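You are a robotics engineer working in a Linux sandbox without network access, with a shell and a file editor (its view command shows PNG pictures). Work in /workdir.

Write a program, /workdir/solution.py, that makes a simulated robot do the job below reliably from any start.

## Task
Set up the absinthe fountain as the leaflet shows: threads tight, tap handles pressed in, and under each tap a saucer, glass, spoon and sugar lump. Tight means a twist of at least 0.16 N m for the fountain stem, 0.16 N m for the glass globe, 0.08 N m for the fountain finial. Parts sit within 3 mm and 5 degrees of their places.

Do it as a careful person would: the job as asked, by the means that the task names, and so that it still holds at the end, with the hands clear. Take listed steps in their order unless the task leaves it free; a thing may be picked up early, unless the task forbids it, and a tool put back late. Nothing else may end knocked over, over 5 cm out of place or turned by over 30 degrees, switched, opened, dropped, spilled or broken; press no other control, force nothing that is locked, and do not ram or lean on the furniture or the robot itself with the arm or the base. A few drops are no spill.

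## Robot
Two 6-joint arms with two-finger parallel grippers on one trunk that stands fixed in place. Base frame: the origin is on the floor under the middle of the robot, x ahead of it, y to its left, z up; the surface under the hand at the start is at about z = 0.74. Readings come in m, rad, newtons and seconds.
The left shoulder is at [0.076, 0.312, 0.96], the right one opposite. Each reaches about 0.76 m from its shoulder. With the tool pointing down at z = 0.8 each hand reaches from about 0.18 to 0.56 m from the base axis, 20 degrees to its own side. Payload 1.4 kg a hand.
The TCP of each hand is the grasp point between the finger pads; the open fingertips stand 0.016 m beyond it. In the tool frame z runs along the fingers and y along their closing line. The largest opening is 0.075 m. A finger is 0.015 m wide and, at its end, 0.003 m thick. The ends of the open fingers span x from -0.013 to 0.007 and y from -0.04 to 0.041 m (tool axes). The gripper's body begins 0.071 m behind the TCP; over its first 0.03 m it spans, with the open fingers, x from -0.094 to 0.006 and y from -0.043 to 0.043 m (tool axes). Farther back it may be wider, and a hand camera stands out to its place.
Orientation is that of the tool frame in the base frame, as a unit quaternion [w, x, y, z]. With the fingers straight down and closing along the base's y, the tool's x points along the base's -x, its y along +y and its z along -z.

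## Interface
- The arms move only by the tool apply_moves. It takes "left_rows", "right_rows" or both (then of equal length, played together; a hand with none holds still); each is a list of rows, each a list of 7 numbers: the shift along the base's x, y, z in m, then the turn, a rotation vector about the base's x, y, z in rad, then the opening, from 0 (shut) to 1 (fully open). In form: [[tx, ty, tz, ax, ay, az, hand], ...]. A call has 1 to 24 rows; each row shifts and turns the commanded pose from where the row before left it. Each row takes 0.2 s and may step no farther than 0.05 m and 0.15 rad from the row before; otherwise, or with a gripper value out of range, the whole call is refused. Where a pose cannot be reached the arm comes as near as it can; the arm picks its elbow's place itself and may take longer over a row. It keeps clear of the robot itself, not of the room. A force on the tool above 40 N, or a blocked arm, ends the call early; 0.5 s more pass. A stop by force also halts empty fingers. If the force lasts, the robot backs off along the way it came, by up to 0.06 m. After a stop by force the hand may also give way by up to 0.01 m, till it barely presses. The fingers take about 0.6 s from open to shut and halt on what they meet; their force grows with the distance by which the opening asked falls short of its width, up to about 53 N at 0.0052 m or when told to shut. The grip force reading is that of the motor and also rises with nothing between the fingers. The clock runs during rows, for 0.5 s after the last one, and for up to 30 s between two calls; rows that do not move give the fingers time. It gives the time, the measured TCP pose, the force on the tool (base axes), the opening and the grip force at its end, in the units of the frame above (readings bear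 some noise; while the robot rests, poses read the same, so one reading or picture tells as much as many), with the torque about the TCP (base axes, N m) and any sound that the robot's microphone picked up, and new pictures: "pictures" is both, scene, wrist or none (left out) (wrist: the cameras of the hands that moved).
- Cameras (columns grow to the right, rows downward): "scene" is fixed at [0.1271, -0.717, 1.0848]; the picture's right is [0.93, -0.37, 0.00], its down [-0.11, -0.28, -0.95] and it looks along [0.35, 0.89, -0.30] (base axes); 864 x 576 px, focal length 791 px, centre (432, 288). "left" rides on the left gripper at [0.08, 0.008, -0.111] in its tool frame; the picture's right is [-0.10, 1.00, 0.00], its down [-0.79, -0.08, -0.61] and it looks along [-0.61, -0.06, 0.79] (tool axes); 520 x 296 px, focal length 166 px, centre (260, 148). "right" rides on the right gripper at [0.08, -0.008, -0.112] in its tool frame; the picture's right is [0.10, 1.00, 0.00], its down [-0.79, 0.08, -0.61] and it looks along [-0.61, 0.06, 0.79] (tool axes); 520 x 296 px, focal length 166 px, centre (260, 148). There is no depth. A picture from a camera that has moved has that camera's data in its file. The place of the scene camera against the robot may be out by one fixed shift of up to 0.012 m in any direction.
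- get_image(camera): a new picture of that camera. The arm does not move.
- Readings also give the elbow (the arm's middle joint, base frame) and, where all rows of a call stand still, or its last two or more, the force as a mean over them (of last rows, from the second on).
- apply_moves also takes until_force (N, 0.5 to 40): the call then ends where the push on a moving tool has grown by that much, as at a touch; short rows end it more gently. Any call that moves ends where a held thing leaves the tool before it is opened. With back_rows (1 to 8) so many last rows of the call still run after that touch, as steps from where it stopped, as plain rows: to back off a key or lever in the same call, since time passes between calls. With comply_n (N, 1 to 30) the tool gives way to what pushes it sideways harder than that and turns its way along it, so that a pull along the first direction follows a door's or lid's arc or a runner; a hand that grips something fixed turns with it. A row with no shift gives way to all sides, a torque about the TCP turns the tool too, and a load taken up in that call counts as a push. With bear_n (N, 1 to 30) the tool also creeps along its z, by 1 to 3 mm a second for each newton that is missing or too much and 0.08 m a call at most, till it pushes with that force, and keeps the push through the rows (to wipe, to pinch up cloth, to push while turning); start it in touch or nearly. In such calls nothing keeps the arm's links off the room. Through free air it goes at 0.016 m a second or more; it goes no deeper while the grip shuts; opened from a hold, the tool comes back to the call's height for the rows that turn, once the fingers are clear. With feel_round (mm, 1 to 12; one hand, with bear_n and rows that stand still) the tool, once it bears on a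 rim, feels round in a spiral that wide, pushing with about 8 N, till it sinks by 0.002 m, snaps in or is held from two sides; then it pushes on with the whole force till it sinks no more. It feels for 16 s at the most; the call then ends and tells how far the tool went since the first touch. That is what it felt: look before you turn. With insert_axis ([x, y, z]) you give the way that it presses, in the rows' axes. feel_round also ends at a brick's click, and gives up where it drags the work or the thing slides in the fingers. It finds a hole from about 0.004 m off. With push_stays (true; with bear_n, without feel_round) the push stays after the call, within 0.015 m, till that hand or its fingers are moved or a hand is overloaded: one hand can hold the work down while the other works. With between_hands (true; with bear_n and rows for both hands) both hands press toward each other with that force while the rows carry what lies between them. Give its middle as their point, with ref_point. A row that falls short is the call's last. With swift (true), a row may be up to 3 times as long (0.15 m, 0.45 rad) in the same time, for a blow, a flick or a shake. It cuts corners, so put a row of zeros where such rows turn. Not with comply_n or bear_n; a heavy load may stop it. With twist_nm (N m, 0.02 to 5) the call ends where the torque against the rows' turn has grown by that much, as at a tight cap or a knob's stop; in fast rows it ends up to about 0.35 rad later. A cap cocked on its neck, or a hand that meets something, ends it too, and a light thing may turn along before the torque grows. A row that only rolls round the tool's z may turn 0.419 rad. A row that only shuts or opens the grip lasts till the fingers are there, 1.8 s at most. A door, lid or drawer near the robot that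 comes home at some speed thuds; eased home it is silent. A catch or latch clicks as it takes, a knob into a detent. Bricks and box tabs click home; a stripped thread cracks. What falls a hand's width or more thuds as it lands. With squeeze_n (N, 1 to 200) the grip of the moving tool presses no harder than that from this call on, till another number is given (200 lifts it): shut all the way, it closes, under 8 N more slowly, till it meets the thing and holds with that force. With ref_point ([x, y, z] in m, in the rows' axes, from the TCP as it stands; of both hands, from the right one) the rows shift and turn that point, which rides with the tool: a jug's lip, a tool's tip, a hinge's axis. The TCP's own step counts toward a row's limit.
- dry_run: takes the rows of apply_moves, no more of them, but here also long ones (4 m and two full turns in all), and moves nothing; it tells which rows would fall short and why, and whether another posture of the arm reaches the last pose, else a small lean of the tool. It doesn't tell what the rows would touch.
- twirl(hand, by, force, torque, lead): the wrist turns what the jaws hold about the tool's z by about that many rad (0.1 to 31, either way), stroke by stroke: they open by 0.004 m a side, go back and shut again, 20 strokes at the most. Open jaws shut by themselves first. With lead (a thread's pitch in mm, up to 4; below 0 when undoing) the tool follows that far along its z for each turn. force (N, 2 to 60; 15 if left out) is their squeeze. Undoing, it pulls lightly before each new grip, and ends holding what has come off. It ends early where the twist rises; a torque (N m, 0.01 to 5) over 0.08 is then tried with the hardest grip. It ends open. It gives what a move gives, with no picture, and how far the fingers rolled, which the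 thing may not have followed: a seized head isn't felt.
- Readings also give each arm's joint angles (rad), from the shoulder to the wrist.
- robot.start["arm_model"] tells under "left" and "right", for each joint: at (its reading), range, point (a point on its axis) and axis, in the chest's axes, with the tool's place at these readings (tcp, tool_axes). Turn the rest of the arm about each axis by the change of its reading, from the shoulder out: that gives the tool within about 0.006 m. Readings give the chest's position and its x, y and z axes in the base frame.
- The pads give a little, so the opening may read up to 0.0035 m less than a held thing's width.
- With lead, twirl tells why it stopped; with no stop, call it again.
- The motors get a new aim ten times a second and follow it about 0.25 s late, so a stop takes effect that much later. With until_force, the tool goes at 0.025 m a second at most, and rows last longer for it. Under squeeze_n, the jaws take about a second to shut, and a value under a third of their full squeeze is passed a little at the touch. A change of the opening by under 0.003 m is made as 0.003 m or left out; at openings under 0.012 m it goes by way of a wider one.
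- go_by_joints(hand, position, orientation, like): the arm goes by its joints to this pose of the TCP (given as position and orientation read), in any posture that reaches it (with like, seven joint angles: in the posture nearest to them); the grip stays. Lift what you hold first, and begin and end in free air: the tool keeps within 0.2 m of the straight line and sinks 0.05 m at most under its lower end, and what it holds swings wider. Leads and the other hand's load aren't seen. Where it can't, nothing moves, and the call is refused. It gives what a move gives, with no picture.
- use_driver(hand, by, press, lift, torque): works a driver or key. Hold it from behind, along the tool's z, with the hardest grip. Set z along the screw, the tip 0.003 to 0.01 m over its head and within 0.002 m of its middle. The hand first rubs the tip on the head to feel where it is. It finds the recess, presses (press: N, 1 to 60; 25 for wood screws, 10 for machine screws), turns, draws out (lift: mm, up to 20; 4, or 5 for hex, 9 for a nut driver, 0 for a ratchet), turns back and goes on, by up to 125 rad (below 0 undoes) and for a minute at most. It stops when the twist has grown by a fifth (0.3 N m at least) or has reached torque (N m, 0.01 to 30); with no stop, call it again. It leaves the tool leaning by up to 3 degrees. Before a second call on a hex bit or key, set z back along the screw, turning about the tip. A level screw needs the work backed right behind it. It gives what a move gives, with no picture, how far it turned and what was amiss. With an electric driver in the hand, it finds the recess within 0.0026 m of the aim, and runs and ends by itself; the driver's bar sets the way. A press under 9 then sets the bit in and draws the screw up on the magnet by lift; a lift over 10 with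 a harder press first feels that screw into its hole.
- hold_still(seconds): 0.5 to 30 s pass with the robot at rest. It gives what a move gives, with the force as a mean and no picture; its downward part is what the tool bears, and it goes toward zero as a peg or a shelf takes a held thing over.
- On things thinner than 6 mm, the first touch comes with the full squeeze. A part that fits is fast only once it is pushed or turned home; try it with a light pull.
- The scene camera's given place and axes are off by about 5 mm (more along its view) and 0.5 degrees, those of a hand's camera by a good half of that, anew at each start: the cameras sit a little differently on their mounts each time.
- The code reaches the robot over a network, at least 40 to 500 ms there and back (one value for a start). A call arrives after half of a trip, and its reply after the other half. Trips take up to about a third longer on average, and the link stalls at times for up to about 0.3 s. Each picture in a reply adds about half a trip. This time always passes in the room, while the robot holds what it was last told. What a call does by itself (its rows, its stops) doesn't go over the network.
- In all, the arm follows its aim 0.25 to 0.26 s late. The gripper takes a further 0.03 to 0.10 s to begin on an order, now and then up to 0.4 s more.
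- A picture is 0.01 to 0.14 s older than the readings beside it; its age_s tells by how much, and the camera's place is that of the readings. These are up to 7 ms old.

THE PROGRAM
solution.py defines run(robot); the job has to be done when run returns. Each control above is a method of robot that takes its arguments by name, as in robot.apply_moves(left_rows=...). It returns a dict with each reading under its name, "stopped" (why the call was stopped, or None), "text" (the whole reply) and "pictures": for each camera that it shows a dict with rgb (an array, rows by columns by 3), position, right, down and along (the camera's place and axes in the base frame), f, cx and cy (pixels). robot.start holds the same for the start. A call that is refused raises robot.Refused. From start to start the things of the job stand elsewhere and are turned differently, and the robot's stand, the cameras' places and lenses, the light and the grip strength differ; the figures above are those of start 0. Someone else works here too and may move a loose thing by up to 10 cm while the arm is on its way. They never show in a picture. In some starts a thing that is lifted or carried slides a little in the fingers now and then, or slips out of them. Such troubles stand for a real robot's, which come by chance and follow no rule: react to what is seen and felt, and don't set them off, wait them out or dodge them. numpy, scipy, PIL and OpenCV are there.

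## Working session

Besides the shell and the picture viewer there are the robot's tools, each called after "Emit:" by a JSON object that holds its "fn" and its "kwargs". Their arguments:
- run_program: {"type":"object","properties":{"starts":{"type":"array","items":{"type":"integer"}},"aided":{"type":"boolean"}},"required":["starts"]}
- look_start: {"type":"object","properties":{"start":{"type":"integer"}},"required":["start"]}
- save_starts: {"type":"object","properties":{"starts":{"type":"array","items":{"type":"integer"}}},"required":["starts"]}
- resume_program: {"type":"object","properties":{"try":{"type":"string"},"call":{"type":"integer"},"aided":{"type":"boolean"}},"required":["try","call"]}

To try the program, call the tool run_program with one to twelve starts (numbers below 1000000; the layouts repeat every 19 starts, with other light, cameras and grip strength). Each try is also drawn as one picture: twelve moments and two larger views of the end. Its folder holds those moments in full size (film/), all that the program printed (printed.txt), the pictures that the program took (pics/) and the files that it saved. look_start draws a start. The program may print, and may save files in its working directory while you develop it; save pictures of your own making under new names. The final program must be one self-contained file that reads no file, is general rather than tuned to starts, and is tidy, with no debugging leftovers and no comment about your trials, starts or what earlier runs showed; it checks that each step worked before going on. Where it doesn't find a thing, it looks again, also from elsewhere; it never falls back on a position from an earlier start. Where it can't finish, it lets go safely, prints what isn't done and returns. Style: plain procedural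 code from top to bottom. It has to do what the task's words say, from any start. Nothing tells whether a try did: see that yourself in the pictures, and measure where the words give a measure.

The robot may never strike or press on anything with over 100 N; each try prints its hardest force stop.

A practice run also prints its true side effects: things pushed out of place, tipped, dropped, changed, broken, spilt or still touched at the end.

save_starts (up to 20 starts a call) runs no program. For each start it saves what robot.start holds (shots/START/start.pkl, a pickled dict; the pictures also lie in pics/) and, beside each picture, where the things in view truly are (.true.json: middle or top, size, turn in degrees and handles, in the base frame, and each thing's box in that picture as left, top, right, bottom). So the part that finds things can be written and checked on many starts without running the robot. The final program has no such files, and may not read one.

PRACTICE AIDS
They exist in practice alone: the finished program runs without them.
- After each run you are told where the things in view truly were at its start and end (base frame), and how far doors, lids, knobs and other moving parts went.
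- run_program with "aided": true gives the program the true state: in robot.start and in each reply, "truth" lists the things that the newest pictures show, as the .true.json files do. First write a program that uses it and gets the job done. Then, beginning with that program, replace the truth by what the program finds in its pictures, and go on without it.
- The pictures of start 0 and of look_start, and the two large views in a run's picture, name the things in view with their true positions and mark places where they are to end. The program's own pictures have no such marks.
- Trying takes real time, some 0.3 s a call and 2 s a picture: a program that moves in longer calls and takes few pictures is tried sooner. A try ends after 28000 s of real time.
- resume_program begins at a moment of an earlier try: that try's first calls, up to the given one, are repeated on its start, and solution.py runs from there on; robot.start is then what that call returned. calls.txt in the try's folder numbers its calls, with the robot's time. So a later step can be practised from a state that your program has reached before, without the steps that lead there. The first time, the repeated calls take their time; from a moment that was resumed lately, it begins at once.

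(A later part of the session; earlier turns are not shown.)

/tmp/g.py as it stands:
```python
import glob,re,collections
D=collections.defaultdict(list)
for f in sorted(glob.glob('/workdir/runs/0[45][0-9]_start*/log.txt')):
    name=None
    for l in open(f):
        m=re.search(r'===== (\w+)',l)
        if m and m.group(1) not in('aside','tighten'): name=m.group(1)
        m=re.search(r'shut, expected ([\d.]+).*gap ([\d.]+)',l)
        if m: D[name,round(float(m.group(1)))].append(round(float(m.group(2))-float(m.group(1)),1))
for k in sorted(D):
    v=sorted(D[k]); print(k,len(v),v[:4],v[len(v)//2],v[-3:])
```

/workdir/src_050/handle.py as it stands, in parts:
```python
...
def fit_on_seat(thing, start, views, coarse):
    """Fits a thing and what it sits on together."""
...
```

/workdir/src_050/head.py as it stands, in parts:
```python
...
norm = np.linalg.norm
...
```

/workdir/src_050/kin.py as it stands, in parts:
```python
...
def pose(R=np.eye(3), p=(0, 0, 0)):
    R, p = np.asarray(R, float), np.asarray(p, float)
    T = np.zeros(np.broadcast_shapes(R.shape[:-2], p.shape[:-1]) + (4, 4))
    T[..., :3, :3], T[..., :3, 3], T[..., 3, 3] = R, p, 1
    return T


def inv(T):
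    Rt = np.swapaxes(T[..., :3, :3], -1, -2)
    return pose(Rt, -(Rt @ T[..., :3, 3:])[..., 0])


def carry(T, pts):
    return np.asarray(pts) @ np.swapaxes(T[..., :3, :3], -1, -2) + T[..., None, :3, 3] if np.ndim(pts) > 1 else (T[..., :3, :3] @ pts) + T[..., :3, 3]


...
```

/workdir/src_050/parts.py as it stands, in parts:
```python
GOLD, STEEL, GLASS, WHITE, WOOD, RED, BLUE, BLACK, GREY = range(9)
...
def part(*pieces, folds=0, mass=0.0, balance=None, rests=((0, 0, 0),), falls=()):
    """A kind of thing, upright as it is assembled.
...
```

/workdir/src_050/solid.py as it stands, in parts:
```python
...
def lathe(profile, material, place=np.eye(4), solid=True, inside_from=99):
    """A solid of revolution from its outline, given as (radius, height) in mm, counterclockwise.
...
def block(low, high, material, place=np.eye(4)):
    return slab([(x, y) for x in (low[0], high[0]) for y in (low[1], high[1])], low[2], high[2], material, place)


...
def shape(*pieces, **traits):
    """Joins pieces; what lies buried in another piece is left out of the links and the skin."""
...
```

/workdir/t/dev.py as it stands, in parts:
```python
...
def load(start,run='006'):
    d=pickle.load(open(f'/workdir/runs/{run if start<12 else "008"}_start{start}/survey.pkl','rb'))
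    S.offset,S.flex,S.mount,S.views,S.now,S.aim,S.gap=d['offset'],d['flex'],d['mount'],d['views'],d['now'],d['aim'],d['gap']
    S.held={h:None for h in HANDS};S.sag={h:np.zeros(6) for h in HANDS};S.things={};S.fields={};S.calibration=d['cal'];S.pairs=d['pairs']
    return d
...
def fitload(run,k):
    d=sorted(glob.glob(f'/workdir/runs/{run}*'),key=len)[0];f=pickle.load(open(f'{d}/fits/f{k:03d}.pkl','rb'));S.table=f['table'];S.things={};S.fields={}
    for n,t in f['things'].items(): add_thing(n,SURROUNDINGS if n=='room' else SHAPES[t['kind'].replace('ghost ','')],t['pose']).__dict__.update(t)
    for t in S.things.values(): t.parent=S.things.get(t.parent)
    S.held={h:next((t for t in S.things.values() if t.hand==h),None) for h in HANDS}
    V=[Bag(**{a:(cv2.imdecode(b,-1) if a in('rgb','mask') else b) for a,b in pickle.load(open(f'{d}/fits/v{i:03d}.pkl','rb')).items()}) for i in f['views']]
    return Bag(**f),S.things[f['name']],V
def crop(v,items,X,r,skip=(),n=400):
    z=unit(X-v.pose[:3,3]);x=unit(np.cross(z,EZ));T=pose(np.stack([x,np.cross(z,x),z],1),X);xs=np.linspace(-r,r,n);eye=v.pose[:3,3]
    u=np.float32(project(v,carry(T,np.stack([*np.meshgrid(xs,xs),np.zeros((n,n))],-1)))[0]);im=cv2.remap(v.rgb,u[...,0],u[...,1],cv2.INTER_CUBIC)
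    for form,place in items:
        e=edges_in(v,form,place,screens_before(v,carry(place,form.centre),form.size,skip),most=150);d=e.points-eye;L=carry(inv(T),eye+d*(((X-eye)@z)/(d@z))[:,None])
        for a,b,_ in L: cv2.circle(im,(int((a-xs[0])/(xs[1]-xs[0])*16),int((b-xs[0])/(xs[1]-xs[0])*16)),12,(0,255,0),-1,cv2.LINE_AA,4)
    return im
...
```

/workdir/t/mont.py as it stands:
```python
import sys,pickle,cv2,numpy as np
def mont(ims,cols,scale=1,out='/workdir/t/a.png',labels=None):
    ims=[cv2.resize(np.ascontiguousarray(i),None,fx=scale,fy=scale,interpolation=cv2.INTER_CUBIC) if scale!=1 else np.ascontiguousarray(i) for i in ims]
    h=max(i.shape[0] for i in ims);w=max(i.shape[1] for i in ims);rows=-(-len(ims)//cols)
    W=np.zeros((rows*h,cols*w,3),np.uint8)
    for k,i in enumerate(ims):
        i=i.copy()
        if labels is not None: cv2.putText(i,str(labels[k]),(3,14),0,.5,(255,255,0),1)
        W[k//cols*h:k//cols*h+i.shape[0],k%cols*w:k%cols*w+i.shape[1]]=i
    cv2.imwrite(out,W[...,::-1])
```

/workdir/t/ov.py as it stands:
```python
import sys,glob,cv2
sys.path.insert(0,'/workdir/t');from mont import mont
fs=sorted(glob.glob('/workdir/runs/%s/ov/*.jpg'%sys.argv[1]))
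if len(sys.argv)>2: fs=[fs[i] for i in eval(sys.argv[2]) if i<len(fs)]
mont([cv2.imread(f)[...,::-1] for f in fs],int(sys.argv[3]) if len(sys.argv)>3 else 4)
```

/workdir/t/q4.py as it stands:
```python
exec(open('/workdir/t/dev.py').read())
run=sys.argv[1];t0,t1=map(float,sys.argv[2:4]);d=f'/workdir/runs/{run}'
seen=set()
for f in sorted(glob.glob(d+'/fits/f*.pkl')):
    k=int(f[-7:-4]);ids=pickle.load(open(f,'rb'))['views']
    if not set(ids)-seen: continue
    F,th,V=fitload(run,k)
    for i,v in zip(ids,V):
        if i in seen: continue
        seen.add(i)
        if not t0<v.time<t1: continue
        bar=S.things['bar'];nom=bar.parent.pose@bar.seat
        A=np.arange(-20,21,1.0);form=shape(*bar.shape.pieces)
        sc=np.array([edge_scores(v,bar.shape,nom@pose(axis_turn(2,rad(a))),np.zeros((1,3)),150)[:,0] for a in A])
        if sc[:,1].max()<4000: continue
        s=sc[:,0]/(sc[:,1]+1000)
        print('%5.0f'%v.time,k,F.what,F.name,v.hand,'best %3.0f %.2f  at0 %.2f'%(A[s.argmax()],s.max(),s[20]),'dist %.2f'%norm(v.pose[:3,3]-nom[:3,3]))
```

```bash
cd /workdir; sed -i 's/name=None/name="?"/' /tmp/g.py; python3 /tmp/g.py | awk '{print}' | cut -c1-110; awk '$1>=5656' runs/050_start83/log.txt | grep -E "handle|place bar|inspect bar|squared|straighten" | sed 's/  */ /g' | cut -c1-130 | head -60; python3 t/q4.py 050_start83 2200 6200 2>&1 | tail -40
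```

```text
('?', 32) 4 [-0.8, -0.6, -0.4, -0.1] -0.4 [-0.6, -0.4, -0.1]
('bar', 35) 72 [-0.2, -0.2, -0.2, -0.2] 0.2 [0.4, 0.4, 0.5]
('bar', 36) 1 [-1.1] -1.1 [-1.1]
('bar', 37) 1 [-1.8] -1.8 [-1.8]
('finial', 22) 71 [-1.5, -1.5, -1.4, -1.4] -0.8 [-0.5, -0.5, -0.5]
('finial', 33) 2 [-0.6, -0.5] -0.5 [-0.6, -0.5]
('glass', 60) 1 [-1.3] -1.3 [-1.3]
('glass', 61) 11 [-2.4, -2.3, -1.7, -1.6] -1.4 [-1.2, -0.9, -0.8]
('glass', 62) 20 [-2.9, -2.7, -2.3, -2.0] -1.5 [-0.5, -0.5, 0.3]
('glass', 63) 45 [-6.2, -4.0, -3.7, -3.0] -1.6 [0.1, 0.2, 0.6]
('glass', 64) 114 [-3.6, -3.6, -3.6, -3.0] -0.8 [2.1, 2.4, 2.4]
('globe', 50) 4 [-2.4, -0.9, -0.3, -0.2] -0.3 [-0.9, -0.3, -0.2]
('globe', 51) 3 [-3.1, -2.6, -2.5] -2.6 [-3.1, -2.6, -2.5]
('globe', 52) 8 [-4.3, -3.8, -3.1, -3.0] -2.9 [-2.9, -2.8, -2.2]
('globe', 66) 51 [-65.9, -1.4, -1.0, -1.0] -0.3 [1.1, 1.1, 1.1]
('globe', 67) 24 [-2.0, -1.8, -1.8, -1.6] -0.9 [0.0, 0.2, 0.3]
('globe', 68) 6 [-2.6, -2.4, -2.3, -1.8] -1.8 [-1.8, -1.0, -0.8]
('guard', 13) 84 [-0.6, -0.6, -0.6, -0.6] -0.3 [-0.1, 0.0, 0.0]
('handle', 5) 12 [-0.3, -0.3, -0.2, -0.1] -0.1 [0.0, 0.1, 9.2]
('handle', 6) 2 [-0.5, 8.8] 8.8 [-0.5, 8.8]
('handle', 7) 5 [-6.6, -2.1, 7.2, 7.3] 7.2 [7.2, 7.3, 7.3]
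('handle', 22) 271 [-21.6, -21.6, -21.6, -21.6] 1.5 [1.9, 2.0, 2.2]
('lid', 4) 17 [-0.6, -0.6, -0.5, -0.5] -0.4 [-0.3, -0.1, 0.0]
('lid', 5) 1 [-1.7] -1.7 [-1.7]
('lid', 22) 59 [-1.2, -1.1, -1.1, -1.1] -0.8 [-0.6, -0.6, -0.6]
('saucer', 4) 82 [-3.7, -3.5, -2.0, -1.8] -1.0 [-0.1, -0.1, 0.0]
('saucer', 5) 40 [-4.6, -2.2, -2.2, -2.1] -1.4 [-1.1, -1.0, -1.0]
('spoon', 10) 57 [-1.8, -1.4, -1.3, -1.3] -0.7 [-0.3, -0.1, 0.0]
('spoon', 11) 113 [-10.8, -10.8, -10.7, -10.6] -1.1 [-0.6, -0.6, -0.5]
('stem', 18) 1 [-0.2] -0.2 [-0.2]
('stem', 19) 1 [-0.1] -0.1 [-0.1]
('stem', 20) 2 [-1.9, 0.1] 0.1 [-1.9, 0.1]
('stem', 21) 3 [-2.5, -0.3, 0.5] -0.3 [-2.5, -0.3, 0.5]
('stem', 22) 1 [-2.9] -2.9 [-2.9]
('stem', 23) 2 [-0.6, -0.2] -0.2 [-0.6, -0.2]
('stem', 24) 3 [-1.0, 0.1, 0.5] 0.1 [-1.0, 0.1, 0.5]
('stem', 25) 2 [-0.9, -0.4] -0.4 [-0.9, -0.4]
('stem', 26) 2 [-1.1, -0.7] -0.7 [-1.1, -0.7]
('stem', 27) 2 [-1.7, 0.9] 0.9 [-1.7, 0.9]
('stem', 29) 46 [0.2, 0.2, 0.3, 0.3] 0.5 [0.7, 0.7, 0.8]
('stem', 31) 78 [-2.1, -1.2, -1.0, -1.0] -0.2 [0.3, 0.3, 0.5]
('straighten', 5) 18 [-0.3, -0.2, -0.2, -0.2] -0.1 [0.1, 0.1, 9.1]
('straighten', 22) 12 [1.5, 1.6, 1.6, 1.6] 1.8 [1.8, 1.8, 1.8]
('sugar', 16) 206 [-0.3, -0.2, -0.2, -0.2] 0.2 [0.4, 0.4, 0.4]
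('washer', 10) 2 [-1.0, -0.9] -0.9 [-1.0, -0.9]
('washer', 11) 2 [-1.4, -1.3] -1.3 [-1.4, -1.3]
('washer', 32) 81 [-24.4, -2.8, -1.6, -1.4] -0.5 [0.0, 0.0, 0.1]
 5681 [949] place bar d[-0.2 -0.5 -0.2] r[0.1 -0. 0.8] sup [68 35 61] [110 74 173]
 5681 [950] inspect handle 1 d[-0.4 -0.2 0.2] r[-0.7 -0.4 -4.7] sup [35 26 39] [ 67 49 109]
 5681 [952] inspect bar d[-0.4 -0.1 0. ] r[-0. -0. -0.] sup [67 35 61] [111 67 157]
 5713 [954] place bar d[0.2 -0.9 0.1] r[-0. -0. 0.6] sup [51 49 74] [112 75 147]
 5713 [955] inspect handle 1 d[0.2 0.4 0.3] r[-0.4 -0.6 -5.5] sup [34 28 39 33 15 40] [ 70 46 111 70 41 49]
 5713 [957] inspect bar d[-0.1 0.2 0.1] r[-0. 0. 0.1] sup [68 33 64 49 50 71] [110 69 181 116 77 148]
 5713 REVIEW the handle 1 sits off its place
 5875 ===== straighten right c1.3 at [ 0. 0. 27.] w5/27 p-1/-1 to [385.9 55.9 974.8]
 5885 [1007] place handle 1 d[0.3 -0.2 -0.7] r[0. 0. 0.4] sup [34] [61]
 5888 [1008] place handle 1 d[0.2 0.2 -0.3] r[0. 0. 0.5] sup [38 45] [46 48]
 5891 [1009] place handle 1 d[-0.1 0.4 -0.1] r[0. 0. 1.] sup [41 46 40] [45 47 49]
 5901 squared [-0. 0. -0.2] push -1.2 3 [ 1.3 1.7 -1. ] F[-0.1 -0.6 0.5] M[-0.03, 0.0, 0.01] gap 5.3 grip 28
 5905 [1010] inspect handle 1 d[0. 0.3 0.1] r[0. 0.4 1.7] sup [33] [55]
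 5905 [1011] inspect bar d[0.2 -0.1 0.1] r[-0.1 -0. -0.8] sup [23] [94]
 5939 [1012] place bar d[0.9 0.1 -0.1] r[0.1 0. -0.7] sup [44 40 49] [113 163 212]
 5939 [1013] inspect handle 1 d[0. 0. -0.2] r[0.6 0.1 0.8] sup [41 26 28 0] [61 80 31 0]
 5939 [1015] inspect bar d[0. -0.1 0. ] r[-0. -0. -0.1] sup [37 46 39 48] [ 99 99 168 213]
 5939 TROUBLE the handle 1 sits off its place
 5939 ===== straighten right c1.4 at [ 0. 0. 28.6] w5/27 p-1/-1 to [386.9 55.5 974. ]
 5950 [1017] place handle 1 d[-1. 0.1 -0. ] r[0. 0. 0.9] sup [35] [69]
 5953 [1018] place handle 1 d[-0.4 1. -0.1] r[-0. 0. 0.4] sup [36 42] [69 67]
 5958 [1019] place handle 1 d[0.1 0.5 -0. ] r[-0. 0. -0.6] sup [35 40 38] [70 67 58]
 5965 squared [ 0. -0. 2.8] push 0.0 0 [ 0.2 0.7 -0.3] F[-0.5 -0.5 -0.1] M[0.04, -0.04, -0.01] gap 5.3 grip 28
 5969 [1020] inspect handle 1 d[0. 0.4 0.1] r[0.1 0.9 -0.8] sup [53] [71]
 5969 [1021] inspect bar d[0. 0.1 0.2] r[-0. -0. -0.3] sup [37] [98]
 5969 checkpoint handle1_3250 call 3250 cpu 737
 5996 [1022] place bar d[-0.3 0.1 0. ] r[-0. -0. -0.1] sup [66 37 63] [133 98 198]
 5996 [1023] inspect handle 1 d[-1.2 0.3 1.1] r[-0.7 0.2 -8.8] sup [31 25 38] [50 47 38]
 5996 [1025] inspect bar d[-0. -0. 0.4] r[0. -0. 0.] sup [69 39 67] [128 97 190]
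 6028 [1027] place bar d[-0.8 0.6 -0.1] r[0. -0. 0.5] sup [63 42 63] [127 89 173]
 6028 [1028] inspect handle 1 d[-1.4 0.2 0.9] r[-0.5 -0.3 -7.7] sup [30 28 39 36 16 46] [56 51 40 76 18 49]
 6028 [1030] inspect bar d[-0. -0.1 0.3] r[-0.1 -0. -0. ] sup [68 39 65 67 42 65] [121 95 194 124 86 168]
 6028 REVIEW the handle 1 sits off its place
Traceback (most recent call last):
  File "/workdir/t/q4.py", line 7, in <module>
    F,th,V=fitload(run,k)
           ~~~~~~~^^^^^^^
  File "<string>", line 88, in fitload
FileNotFoundError: [Errno 2] No such file or directory: '/workdir/runs/050_start83/fits/f008.pkl'
```

```bash
cd /workdir; ls runs/050_start83 | tail -12; cat runs/050_start83/printed.txt | tail -5; python3 t/ov.py 050_start83 "[950,955,1009,1010,1013,1019,1020,1023,1028]" 5; ls t; cat t/dev.py | head -120
```

```text
cp_sugar1_2569.pkl
cp_sugar1_3111.pkl
cp_sugar2.pkl
cp_washer.pkl
film
film.png
fits
log.txt
ov
pics
printed.txt
solution.py
Not done: handle 1.
L.sh
a.png
a1.py
a2.py
a3.py
a4.py
a5.py
allq.pkl
an1.py
an2.py
an3.py
an4.py
an5.py
an6.py
an7.py
b.png
b1.py
b10.py
b11.py
b12.py
b13.py
b14.py
b15.py
b16.py
b17.py
b2.py
b3.py
b4.py
b5.py
b6.py
b7.py
b8.py
b9.py
c.png
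c1.py
c2.py
c3.py
c9.py
cl.py
cp.py
d1.py
d42.py
d47.py
d47b.py
d47c.py
d59.py
d59b.py
d59c.py
d61.py
d61b.py
d61c.py
design.py
dev.py
dog.sh
e1.py
e10.py
e2.py
e3.py
e4.py
e41.py
e42.py
e43.py
e44.py
e49.py
ed.py
end.py
ex1.py
ex2.py
ex3.py
ex4.py
ex5.py
f0.py
f1.py
f2.out
f2.py
f3.py
fin.py
found0.pkl
found1.pkl
found10.pkl
found11.pkl
found12.pkl
found13.pkl
found14.pkl
found15.pkl
found16.pkl
found17.pkl
found18.pkl
found2.pkl
found3.pkl
found4.pkl
found5.pkl
found6.pkl
found7.pkl
found8.pkl
found9.pkl
found_bak
fy.py
fz.py
g1.py
g10.py
g11.py
g12.py
g13.py
g14.py
g15.py
g2.py
g2_0.txt
g2_1.txt
g3.py
g4.py
g5.npy
g5.py
g5_1.txt
g6.py
g7.py
g8.py
g8_0.txt
g9.py
g_a.txt
g_b.txt
gl1.py
gl2.py
gl3.py
gl4.py
gl5.py
gl6.py
gl7.pkl
gl7.py
gl8.py
gl9.py
glasses.pkl
h.py
h1.py
h2.py
hang.py
hs.py
hs2.py
hy.py
k0.py
k1.py
lags.pkl
lg.sh
m0.png
m1.py
m12.png
m18.png
m2.py
m3.py
m4.py
m5.py
m6.png
m6.py
mk.py
mont.py
o0.txt
o1.txt
o2.txt
ov.py
poses0.pkl
q1.py
q10.py
q11.py
q12.py
q13.py
q2.py
q3.py
q4.py
q5.py
q6.py
q7.py
q7b.py
q8.py
q9.py
r1.py
r2.py
r3.py
routes0.pkl
routes1.pkl
s1.py
s2.py
s3.py
s4.py
s5.py
sb.py
sfm.py
sum.py
top70.png
top78.png
tr.py
tt.py
tv.py
v1.py
v10.py
v11.py
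v12.py
v2.py
v3.py
v4.py
v5.py
v6.py
v7.py
v8.py
v9.py
w1.py
x10.py
x11.py
x12.py
x13.py
x14.py
x15.py
x16.py
x17.py
x18.py
x19.py
x20.py
x21.py
x22.py
x23.py
x24.py
x25.py
x26.py
x27.py
x28.py
yaws.py
import os
os.environ['OPENBLAS_NUM_THREADS']='1'
import sys,pickle,time,glob,json
sys.path.insert(0,'/workdir/t')
for _m in open('/workdir/src/ORDER').read().split():
    exec(compile(open(f'/workdir/src/{_m}.py').read(),f'/workdir/src/{_m}.py','exec'))
from mont import mont
np.set_printoptions(precision=3,suppress=True,linewidth=200)
def reset():
    for h in HANDS: S.offset[h]=np.zeros(6);S.flex[h]=USUAL_FLEX.copy();S.mount[h]=nominal_mount(h);S.held[h]=None
def truth(start):
    out={}
    for c in ['scene','left','right']:
        for t in json.load(open(f'/workdir/shots/{start%19}/pics/000_{c}.true.json'))['things']:
            out[(t['name'],tuple(t['centre']))]=t
    return list(out.values())
def load(start,run='006'):
    d=pickle.load(open(f'/workdir/runs/{run if start<12 else "008"}_start{start}/survey.pkl','rb'))
    S.offset,S.flex,S.mount,S.views,S.now,S.aim,S.gap=d['offset'],d['flex'],d['mount'],d['views'],d['now'],d['aim'],d['gap']
    S.held={h:None for h in HANDS};S.sag={h:np.zeros(6) for h in HANDS};S.things={};S.fields={};S.calibration=d['cal'];S.pairs=d['pairs']
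    return d
def cloud():
    P=S.pairs;V=S.views
    first=np.cumsum([0]+[len(v.spots) for v in V[:30]]);spots=np.concatenate([v.spots for v in V[:30]]);T=np.array([v.pose for v in V])
    a=np.einsum('nij,nj->ni',T[P[:,0],:3,:3],spots[first[P[:,0]]+P[:,1]]);b=np.einsum('nij,nj->ni',T[P[:,2],:3,:3],spots[first[P[:,2]]+P[:,3]])
    ca,cb=T[P[:,0],:3,3],T[P[:,2],:3,3];n=np.cross(a,b);nn=(n*n).sum(1)
    ta=(np.cross(cb-ca,b)*n).sum(1)/nn;tb=(np.cross(cb-ca,a)*n).sum(1)/nn
    ok=(nn>0.3**2)&(ta>0.05)&(tb>0.05)&(ta<.6)&(tb<.6)
    return ((ca+a*ta[:,None]+cb+b*tb[:,None])/2)[ok]
def rectify(v,T,xs,ys):
    G=np.stack([*np.meshgrid(xs,ys),np.zeros((len(ys),len(xs)))],-1)
    u,d=project(v,G@T[:3,:3].T+T[:3,3]);u=np.float32(u);u[d<.02]=-99
    return cv2.remap(v.rgb,u[...,0],u[...,1],cv2.INTER_CUBIC),cv2.remap(1-hand_mask(v),u[...,0],u[...,1],cv2.INTER_NEAREST)>0,d
def ortho(views,T,xs,ys):
    A=[]
    for v in views:
        im,ok,d=rectify(v,T,xs,ys);A.append(np.where((ok&(d<.5))[...,None],np.float32(im),np.nan))
    import warnings;warnings.simplefilter('ignore')
    return np.uint8(np.nan_to_num(np.nanmedian(A,0)))
def grid(im,xs,ys,step,every=1):
    im=np.ascontiguousarray(im);ov=im.copy()
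    for ax,vals in enumerate((xs,ys)):
        for k in range(int(np.ceil(min(vals)/step)),int(np.floor(max(vals)/step))+1):
            p=int(round((k*step-vals[0])/(vals[1]-vals[0])))
            cv2.line(ov,*([(p,0),(p,9999)] if ax==0 else [(0,p),(9999,p)]),(0,255,255) if k%every==0 else (0,140,140),1)
            if k%every==0: cv2.putText(im,'%g'%round(k*step*1000),(p+2,10) if ax==0 else (0,p-2),0,.38,(255,255,0),1);cv2.putText(ov,'%g'%round(k*step*1000),(p+2,10) if ax==0 else (0,p-2),0,.38,(255,255,0),1)
    return cv2.addWeighted(im,.7,ov,.3,0)
def close():
    load(0);return pickle.load(open('/workdir/runs/007_start0/close.pkl','rb'))
def facing(v,X,up=EZ):
    z=unit(X-v.pose[:3,3]);x=unit(np.cross(z,up));return pose(np.stack([x,np.cross(z,x),z],1),X)
def upgrade(V):
    for v in V:
        if hasattr(v,'tools'): v.mask=hand_mask(v);continue
        P=v.pose.copy();T=v.tool.copy();q=v.q.copy()
        v.time=1.0;v.gaps={v.hand:v.gap,other(v.hand):.075};v.facing=rest_joints(other(v.hand))-S.offset[other(v.hand)];v.facing_torque=np.zeros(6)
        place_view(v);v.pose,v.tool,v.q=P,T,q;v.tools[v.hand]=T;prepare(v)
    return V
def overlay(v,items,X,r,size=380,aspect=.76,up=EZ,skip=()):
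    T=facing(v,X,up);xs=np.linspace(-r,r,size);k=int(size*(1-aspect)/2);ys=xs[k:size-k];im=rectify(v,T,xs,ys)[0];eye=v.pose[:3,3]
    for form,place in items:
        e=edges_in(v,form,place,screens_before(v,carry(place,form.centre),form.size,skip),most=600);d=e.points-eye;P=eye+d*(((X-eye)@T[:3,2])/(d@T[:3,2]))[:,None];L=carry(inv(T),P)
        for (x,y,_),o in zip(L,e.outline): cv2.circle(im,(int((x-xs[0])/(xs[1]-xs[0])*16),int((y-ys[0])/(xs[1]-xs[0])*16)),12,(0,255,0) if o else (255,0,255),-1,cv2.LINE_AA,4)
    return im
def found(s):
    load(s);upgrade(S.views);S.table,P=pickle.load(open(f'/workdir/t/found{s}.pkl','rb'))
    for n,p in P.items(): add_thing(n,SHAPES[n.rstrip(' 12')],p)
    add_thing('room',SURROUNDINGS,S.table)
def topview(scale=450,extra=()):
    im=np.full((int(.75*scale),int(1.45*scale),3),30,np.uint8);px=lambda P:np.int32(np.c_[(.98-P[:,1])*scale,(.88-P[:,0])*scale])
    cv2.fillConvexPoly(im,cv2.convexHull(px(carry(S.table,TABLE.corners))),(70,75,85))
    for h in HANDS:
        for r in (.5,.6,.7): cv2.circle(im,tuple(px(np.array([[.06,.3*SIDE[h]]]))[0]),int(r*scale),(0,110,0) if h=='left' else (110,0,0),1)
    col={GOLD:(230,180,0),STEEL:(170,190,200),GLASS:(90,200,230),WHITE:(235,235,235),WOOD:(150,100,60),RED:(255,0,0),BLUE:(0,0,255),BLACK:(0,0,0),GREY:(120,120,120)}
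    A=[(carry(t.pose,t.shape.skin),t.shape.paints) for t in S.things.values() if t.kind in SHAPES]+[(P,np.full(len(P),RED)) for P in extra]
    P=np.concatenate([a for a,_ in A]);M=np.concatenate([m for _,m in A]);o=np.argsort(P[:,2])
    for (u,v),m in zip(px(P[o]),M[o]): cv2.circle(im,(int(u),int(v)),0,col[m],-1)
    return im
def state(run,cp):
    d=pickle.load(open(f'/workdir/runs/{run}/cp_{cp}.pkl','rb'));things=d.pop('things');held=d.pop('held');S.__dict__.update(d);S.things={}
    for n,t in things.items(): add_thing(n,SURROUNDINGS if n=='room' else SHAPES[n.rstrip(' 12')],t['pose']).__dict__.update(t)
    S.held={h:S.things.get(n) for h,n in held.items()}
    C=pickle.load(open(f'/workdir/runs/{run}/calls.pkl','rb'));S.now=[c[3] for c in C if c[0]<=S.count and c[1]!='get_image'][-1]
    S.views=pickle.load(open(f'/workdir/runs/{run}/views.pkl','rb'));return S.views
def dpose(A,B):
    return 'd%s r%s'%(((B[:3,3]-A[:3,3])*1000).round(1),np.degrees(rotvec(B[:3,:3]@A[:3,:3].T)).round(2))
def fitload(run,k):
    d=sorted(glob.glob(f'/workdir/runs/{run}*'),key=len)[0];f=pickle.load(open(f'{d}/fits/f{k:03d}.pkl','rb'));S.table=f['table'];S.things={};S.fields={}
    for n,t in f['things'].items(): add_thing(n,SURROUNDINGS if n=='room' else SHAPES[t['kind'].replace('ghost ','')],t['pose']).__dict__.update(t)
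    for t in S.things.values(): t.parent=S.things.get(t.parent)
    S.held={h:next((t for t in S.things.values() if t.hand==h),None) for h in HANDS}
    V=[Bag(**{a:(cv2.imdecode(b,-1) if a in('rgb','mask') else b) for a,b in pickle.load(open(f'{d}/fits/v{i:03d}.pkl','rb')).items()}) for i in f['views']]
    return Bag(**f),S.things[f['name']],V
def crop(v,items,X,r,skip=(),n=400):
    z=unit(X-v.pose[:3,3]);x=unit(np.cross(z,EZ));T=pose(np.stack([x,np.cross(z,x),z],1),X);xs=np.linspace(-r,r,n);eye=v.pose[:3,3]
    u=np.float32(project(v,carry(T,np.stack([*np.meshgrid(xs,xs),np.zeros((n,n))],-1)))[0]);im=cv2.remap(v.rgb,u[...,0],u[...,1],cv2.INTER_CUBIC)
    for form,place in items:
        e=edges_in(v,form,place,screens_before(v,carry(place,form.centre),form.size,skip),most=150);d=e.points-eye;L=carry(inv(T),eye+d*(((X-eye)@z)/(d@z))[:,None])
        for a,b,_ in L: cv2.circle(im,(int((a-xs[0])/(xs[1]-xs[0])*16),int((b-xs[0])/(xs[1]-xs[0])*16)),12,(0,255,0),-1,cv2.LINE_AA,4)
    return im
def note(*a): pass
def log(*a): print(*a)
def moment(run,k,cp,count=None):
    """state at fit k of a run (calibration from checkpoint cp), with the fit applied"""
    d=sorted(glob.glob(f'/workdir/runs/{run}*'),key=len)[0];st=int(d.split('start')[-1])
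    if cp: c=pickle.load(open(cp if '/' in cp else f'{d}/cp_{cp}.pkl','rb'))
    else: load(st);c=dict(adrift=set())
    for key in('things','held','last','count'): c.pop(key,0)
    S.__dict__.update(c);f,th,V=fitload(run,k);C=pickle.load(open(f'{d}/calls.pkl','rb'))
    last=[x for x in C if x[1]!='get_image' and x[3]['clock']<=V[-1].time+.01][-1];S.now=last[3];S.aim=last[4]
    if f.hand: th.in_hand=f.place
    else: th.pose=f.place
    return f,th,V
def ghosts():
    G={n:add_thing('ghost '+n,S.things[n].shape,np.eye(4)) for n,p,seat in STEPS[:2]+STEPS[3:6]}
    for n,p,seat in STEPS[:2]+STEPS[3:6]: G[n].pose=(G[p].pose if p in G else S.things[p].pose)@seat;G[n].since=1e9
def cpload(run,cp):
    d=f'/workdir/runs/{run}';c=pickle.load(open(f'{d}/cp_{cp}.pkl','rb'));things=c.pop('things');held=c.pop('held');S.now=c.pop('last');c.pop('count');S.__dict__.update(c);S.things={};S.fields={}
    for n,t in things.items(): add_thing(n,SURROUNDINGS if n=='room' else SHAPES[t['kind']],t['pose']).__dict__.update(t)
    for t in S.things.values(): t.parent=S.things.get(t.parent)
```

View /workdir/t/a.png

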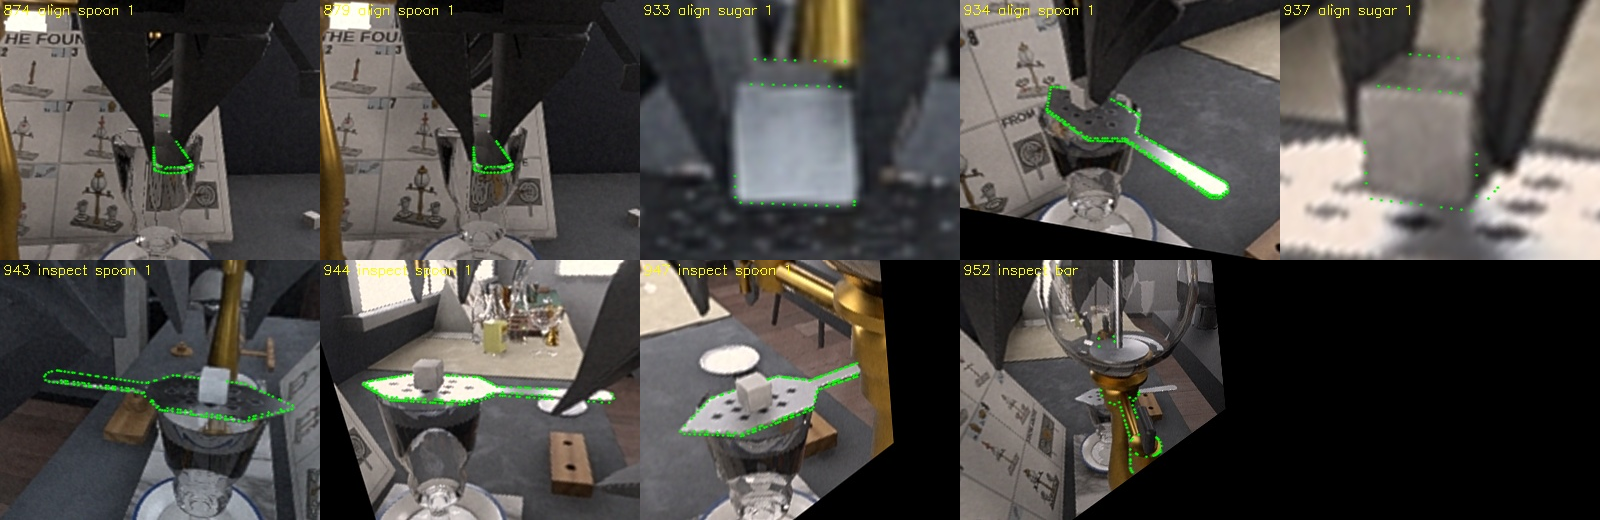

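```bash
cd /workdir; ls runs/050_start83/fits | grep f | sed -n '1,3p;$p' ; ls runs/050_start83/fits | grep -c "^f"; cat > /tmp/h1.py <<'E'
exec(open('/workdir/t/dev.py').read())
ims=[]
for k in (955,1020,1028):
    f,th,V=fitload('050_start83',k)
    print(k,len(V),[round(float(norm(v.pose[:3,3]-f.place[:3,3])),2) for v in V])
    for v in V: ims.append(crop(v,[(th.shape,f.place)],carry(f.place,th.shape.centre),.03,[th.name],260))
while len(ims)%7: ims.append(0*ims[0])
cv2.imwrite('/workdir/t/a.png',np.vstack([np.hstack(ims[i:i+7]) for i in range(0,len(ims),7)])[...,::-1])
E
python3 /tmp/h1.py
```

```text
f000.pkl
f001.pkl
f002.pkl
f999.pkl
686
955 6 [0.22, 0.3, 0.21, 0.22, 0.29, 0.19]
1020 1 [0.12]
1028 6 [0.26, 0.29, 0.2, 0.22, 0.28, 0.21]
```

View /workdir/t/a.png

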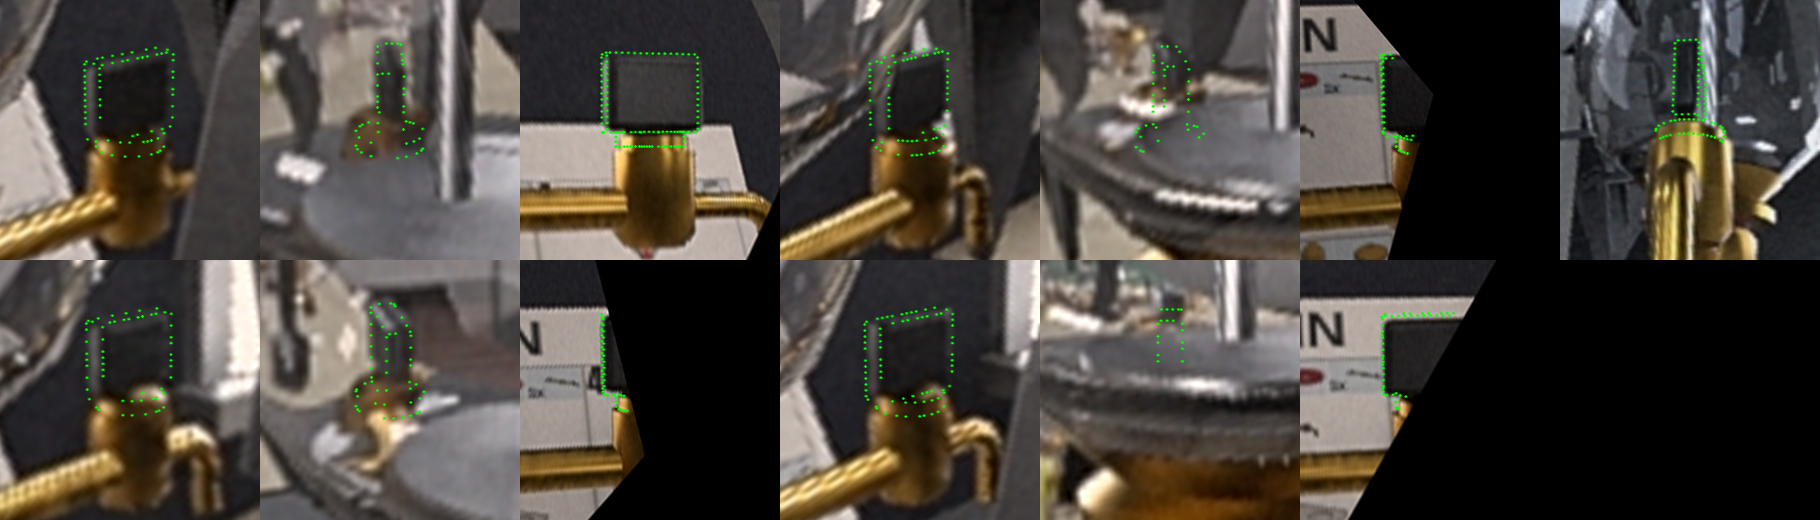

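```bash
cd /workdir; grep -h -i -A12 '"tap handle\|handle"' shots/0/pics/000_scene.true.json | tr -d ' \n' | cut -c1-400; echo; cat > /tmp/h2.py <<'E'
exec(open('/workdir/t/dev.py').read())
import re
def note(*a): pass
def log(*a): pass
forms={w:part(lathe([(0, 0), (3.7, 0), (4.5, 1), (4.5, 13.7), (7.9, 13.7), (7.9, 17), (0, 17)], GOLD),block((-w/2, -t, 17), (w/2, t, 35), BLACK), folds=2, mass=0.015, rests=((105, 90, 0), (0, 0, 4.3))) for w,t in ((21.6,2.7),(22.6,2.7),(23.4,2.7))}
out=[]
for st in range(80+int(sys.argv[1]),92,2):
    if st==85: continue
    run='050_start%d'%st
    ks=[int(m.group(1)) for m in re.finditer(r'\[(\d+)\] inspect handle',open(f'/workdir/runs/{run}/log.txt').read())]
    ks=ks[::max(1,len(ks)//10)]
    for k in ks:
        try: f,th,V=fitload(run,k)
        except Exception: continue
        if not V or not th.parent: continue
        row=[st,k,len(V),min(norm(v.pose[:3,3]-f.place[:3,3]) for v in V)]
        seat=th.parent.pose@th.seat
        for w,form in forms.items():
            th.shape=form
            p=fit_on_seat(th,seat,V,False)
            o=inv(seat)@p.found
            row+=[np.degrees(np.arctan(o[1,0]/o[0,0])),p.support]
        out.append(row)
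np.save('/tmp/h2_%s.npy'%sys.argv[1],np.array(out))
E
time (timeout 200 python3 /tmp/h2.py 0 & timeout 200 python3 /tmp/h2.py 1; wait); python3 - <<'E'
import numpy as np
np.set_printoptions(precision=2,suppress=True,linewidth=160)
A=np.r_[np.load('/tmp/h2_0.npy'),np.load('/tmp/h2_1.npy')]
for name,m in (('near',A[:,3]<0.15),('far',A[:,3]>=0.15)):
    B=A[m];print(name,len(B),'mean',B[:,4::2].mean(0),'rms',np.sqrt((B[:,4::2]**2).mean(0)),'max',np.abs(B[:,4::2]).max(0),'sup',B[:,5::2].mean(0))
print(A[np.abs(A[:,4])>3.5])
E
```

```text
near 25 mean [0.56 0.42 0.55] rms [1.86 1.97 1.97] max [3.91 3.92 4.01] sup [0.36 0.35 0.35]
far 71 mean [-0.67 -0.46 -0.4 ] rms [2.44 2.3  2.09] max [8.14 7.89 6.33] sup [0.33 0.33 0.32]
[[  82.    638.      2.      0.16   -5.56    0.33   -4.55    0.33   -6.33    0.3 ]
 [  86.    490.      3.      0.25   -6.14    0.31   -4.81    0.3    -3.34    0.29]
 [  86.    495.      6.      0.25   -6.85    0.27   -7.89    0.27   -6.09    0.26]
 [  90.    813.      3.      0.08    3.54    0.37    1.73    0.36    1.65    0.36]
 [  81.    446.      6.      0.17   -3.68    0.26    0.05    0.28    0.45    0.26]
 [  81.    450.      3.      0.13    3.91    0.24    3.79    0.27    3.37    0.26]
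 [  83.    750.      1.      0.15    3.84    0.5     3.84    0.5     3.89    0.48]
 [  83.    781.      5.      0.16   -4.69    0.37   -3.5     0.34   -2.53    0.34]
 [  83.    955.      6.      0.19   -5.52    0.33   -4.5     0.33   -3.1     0.33]
 [  83.   1023.      3.      0.2    -8.14    0.31   -6.67    0.33   -3.97    0.33]]
real	0m27.007s
user	0m47.759s
sys	0m0.329s
```

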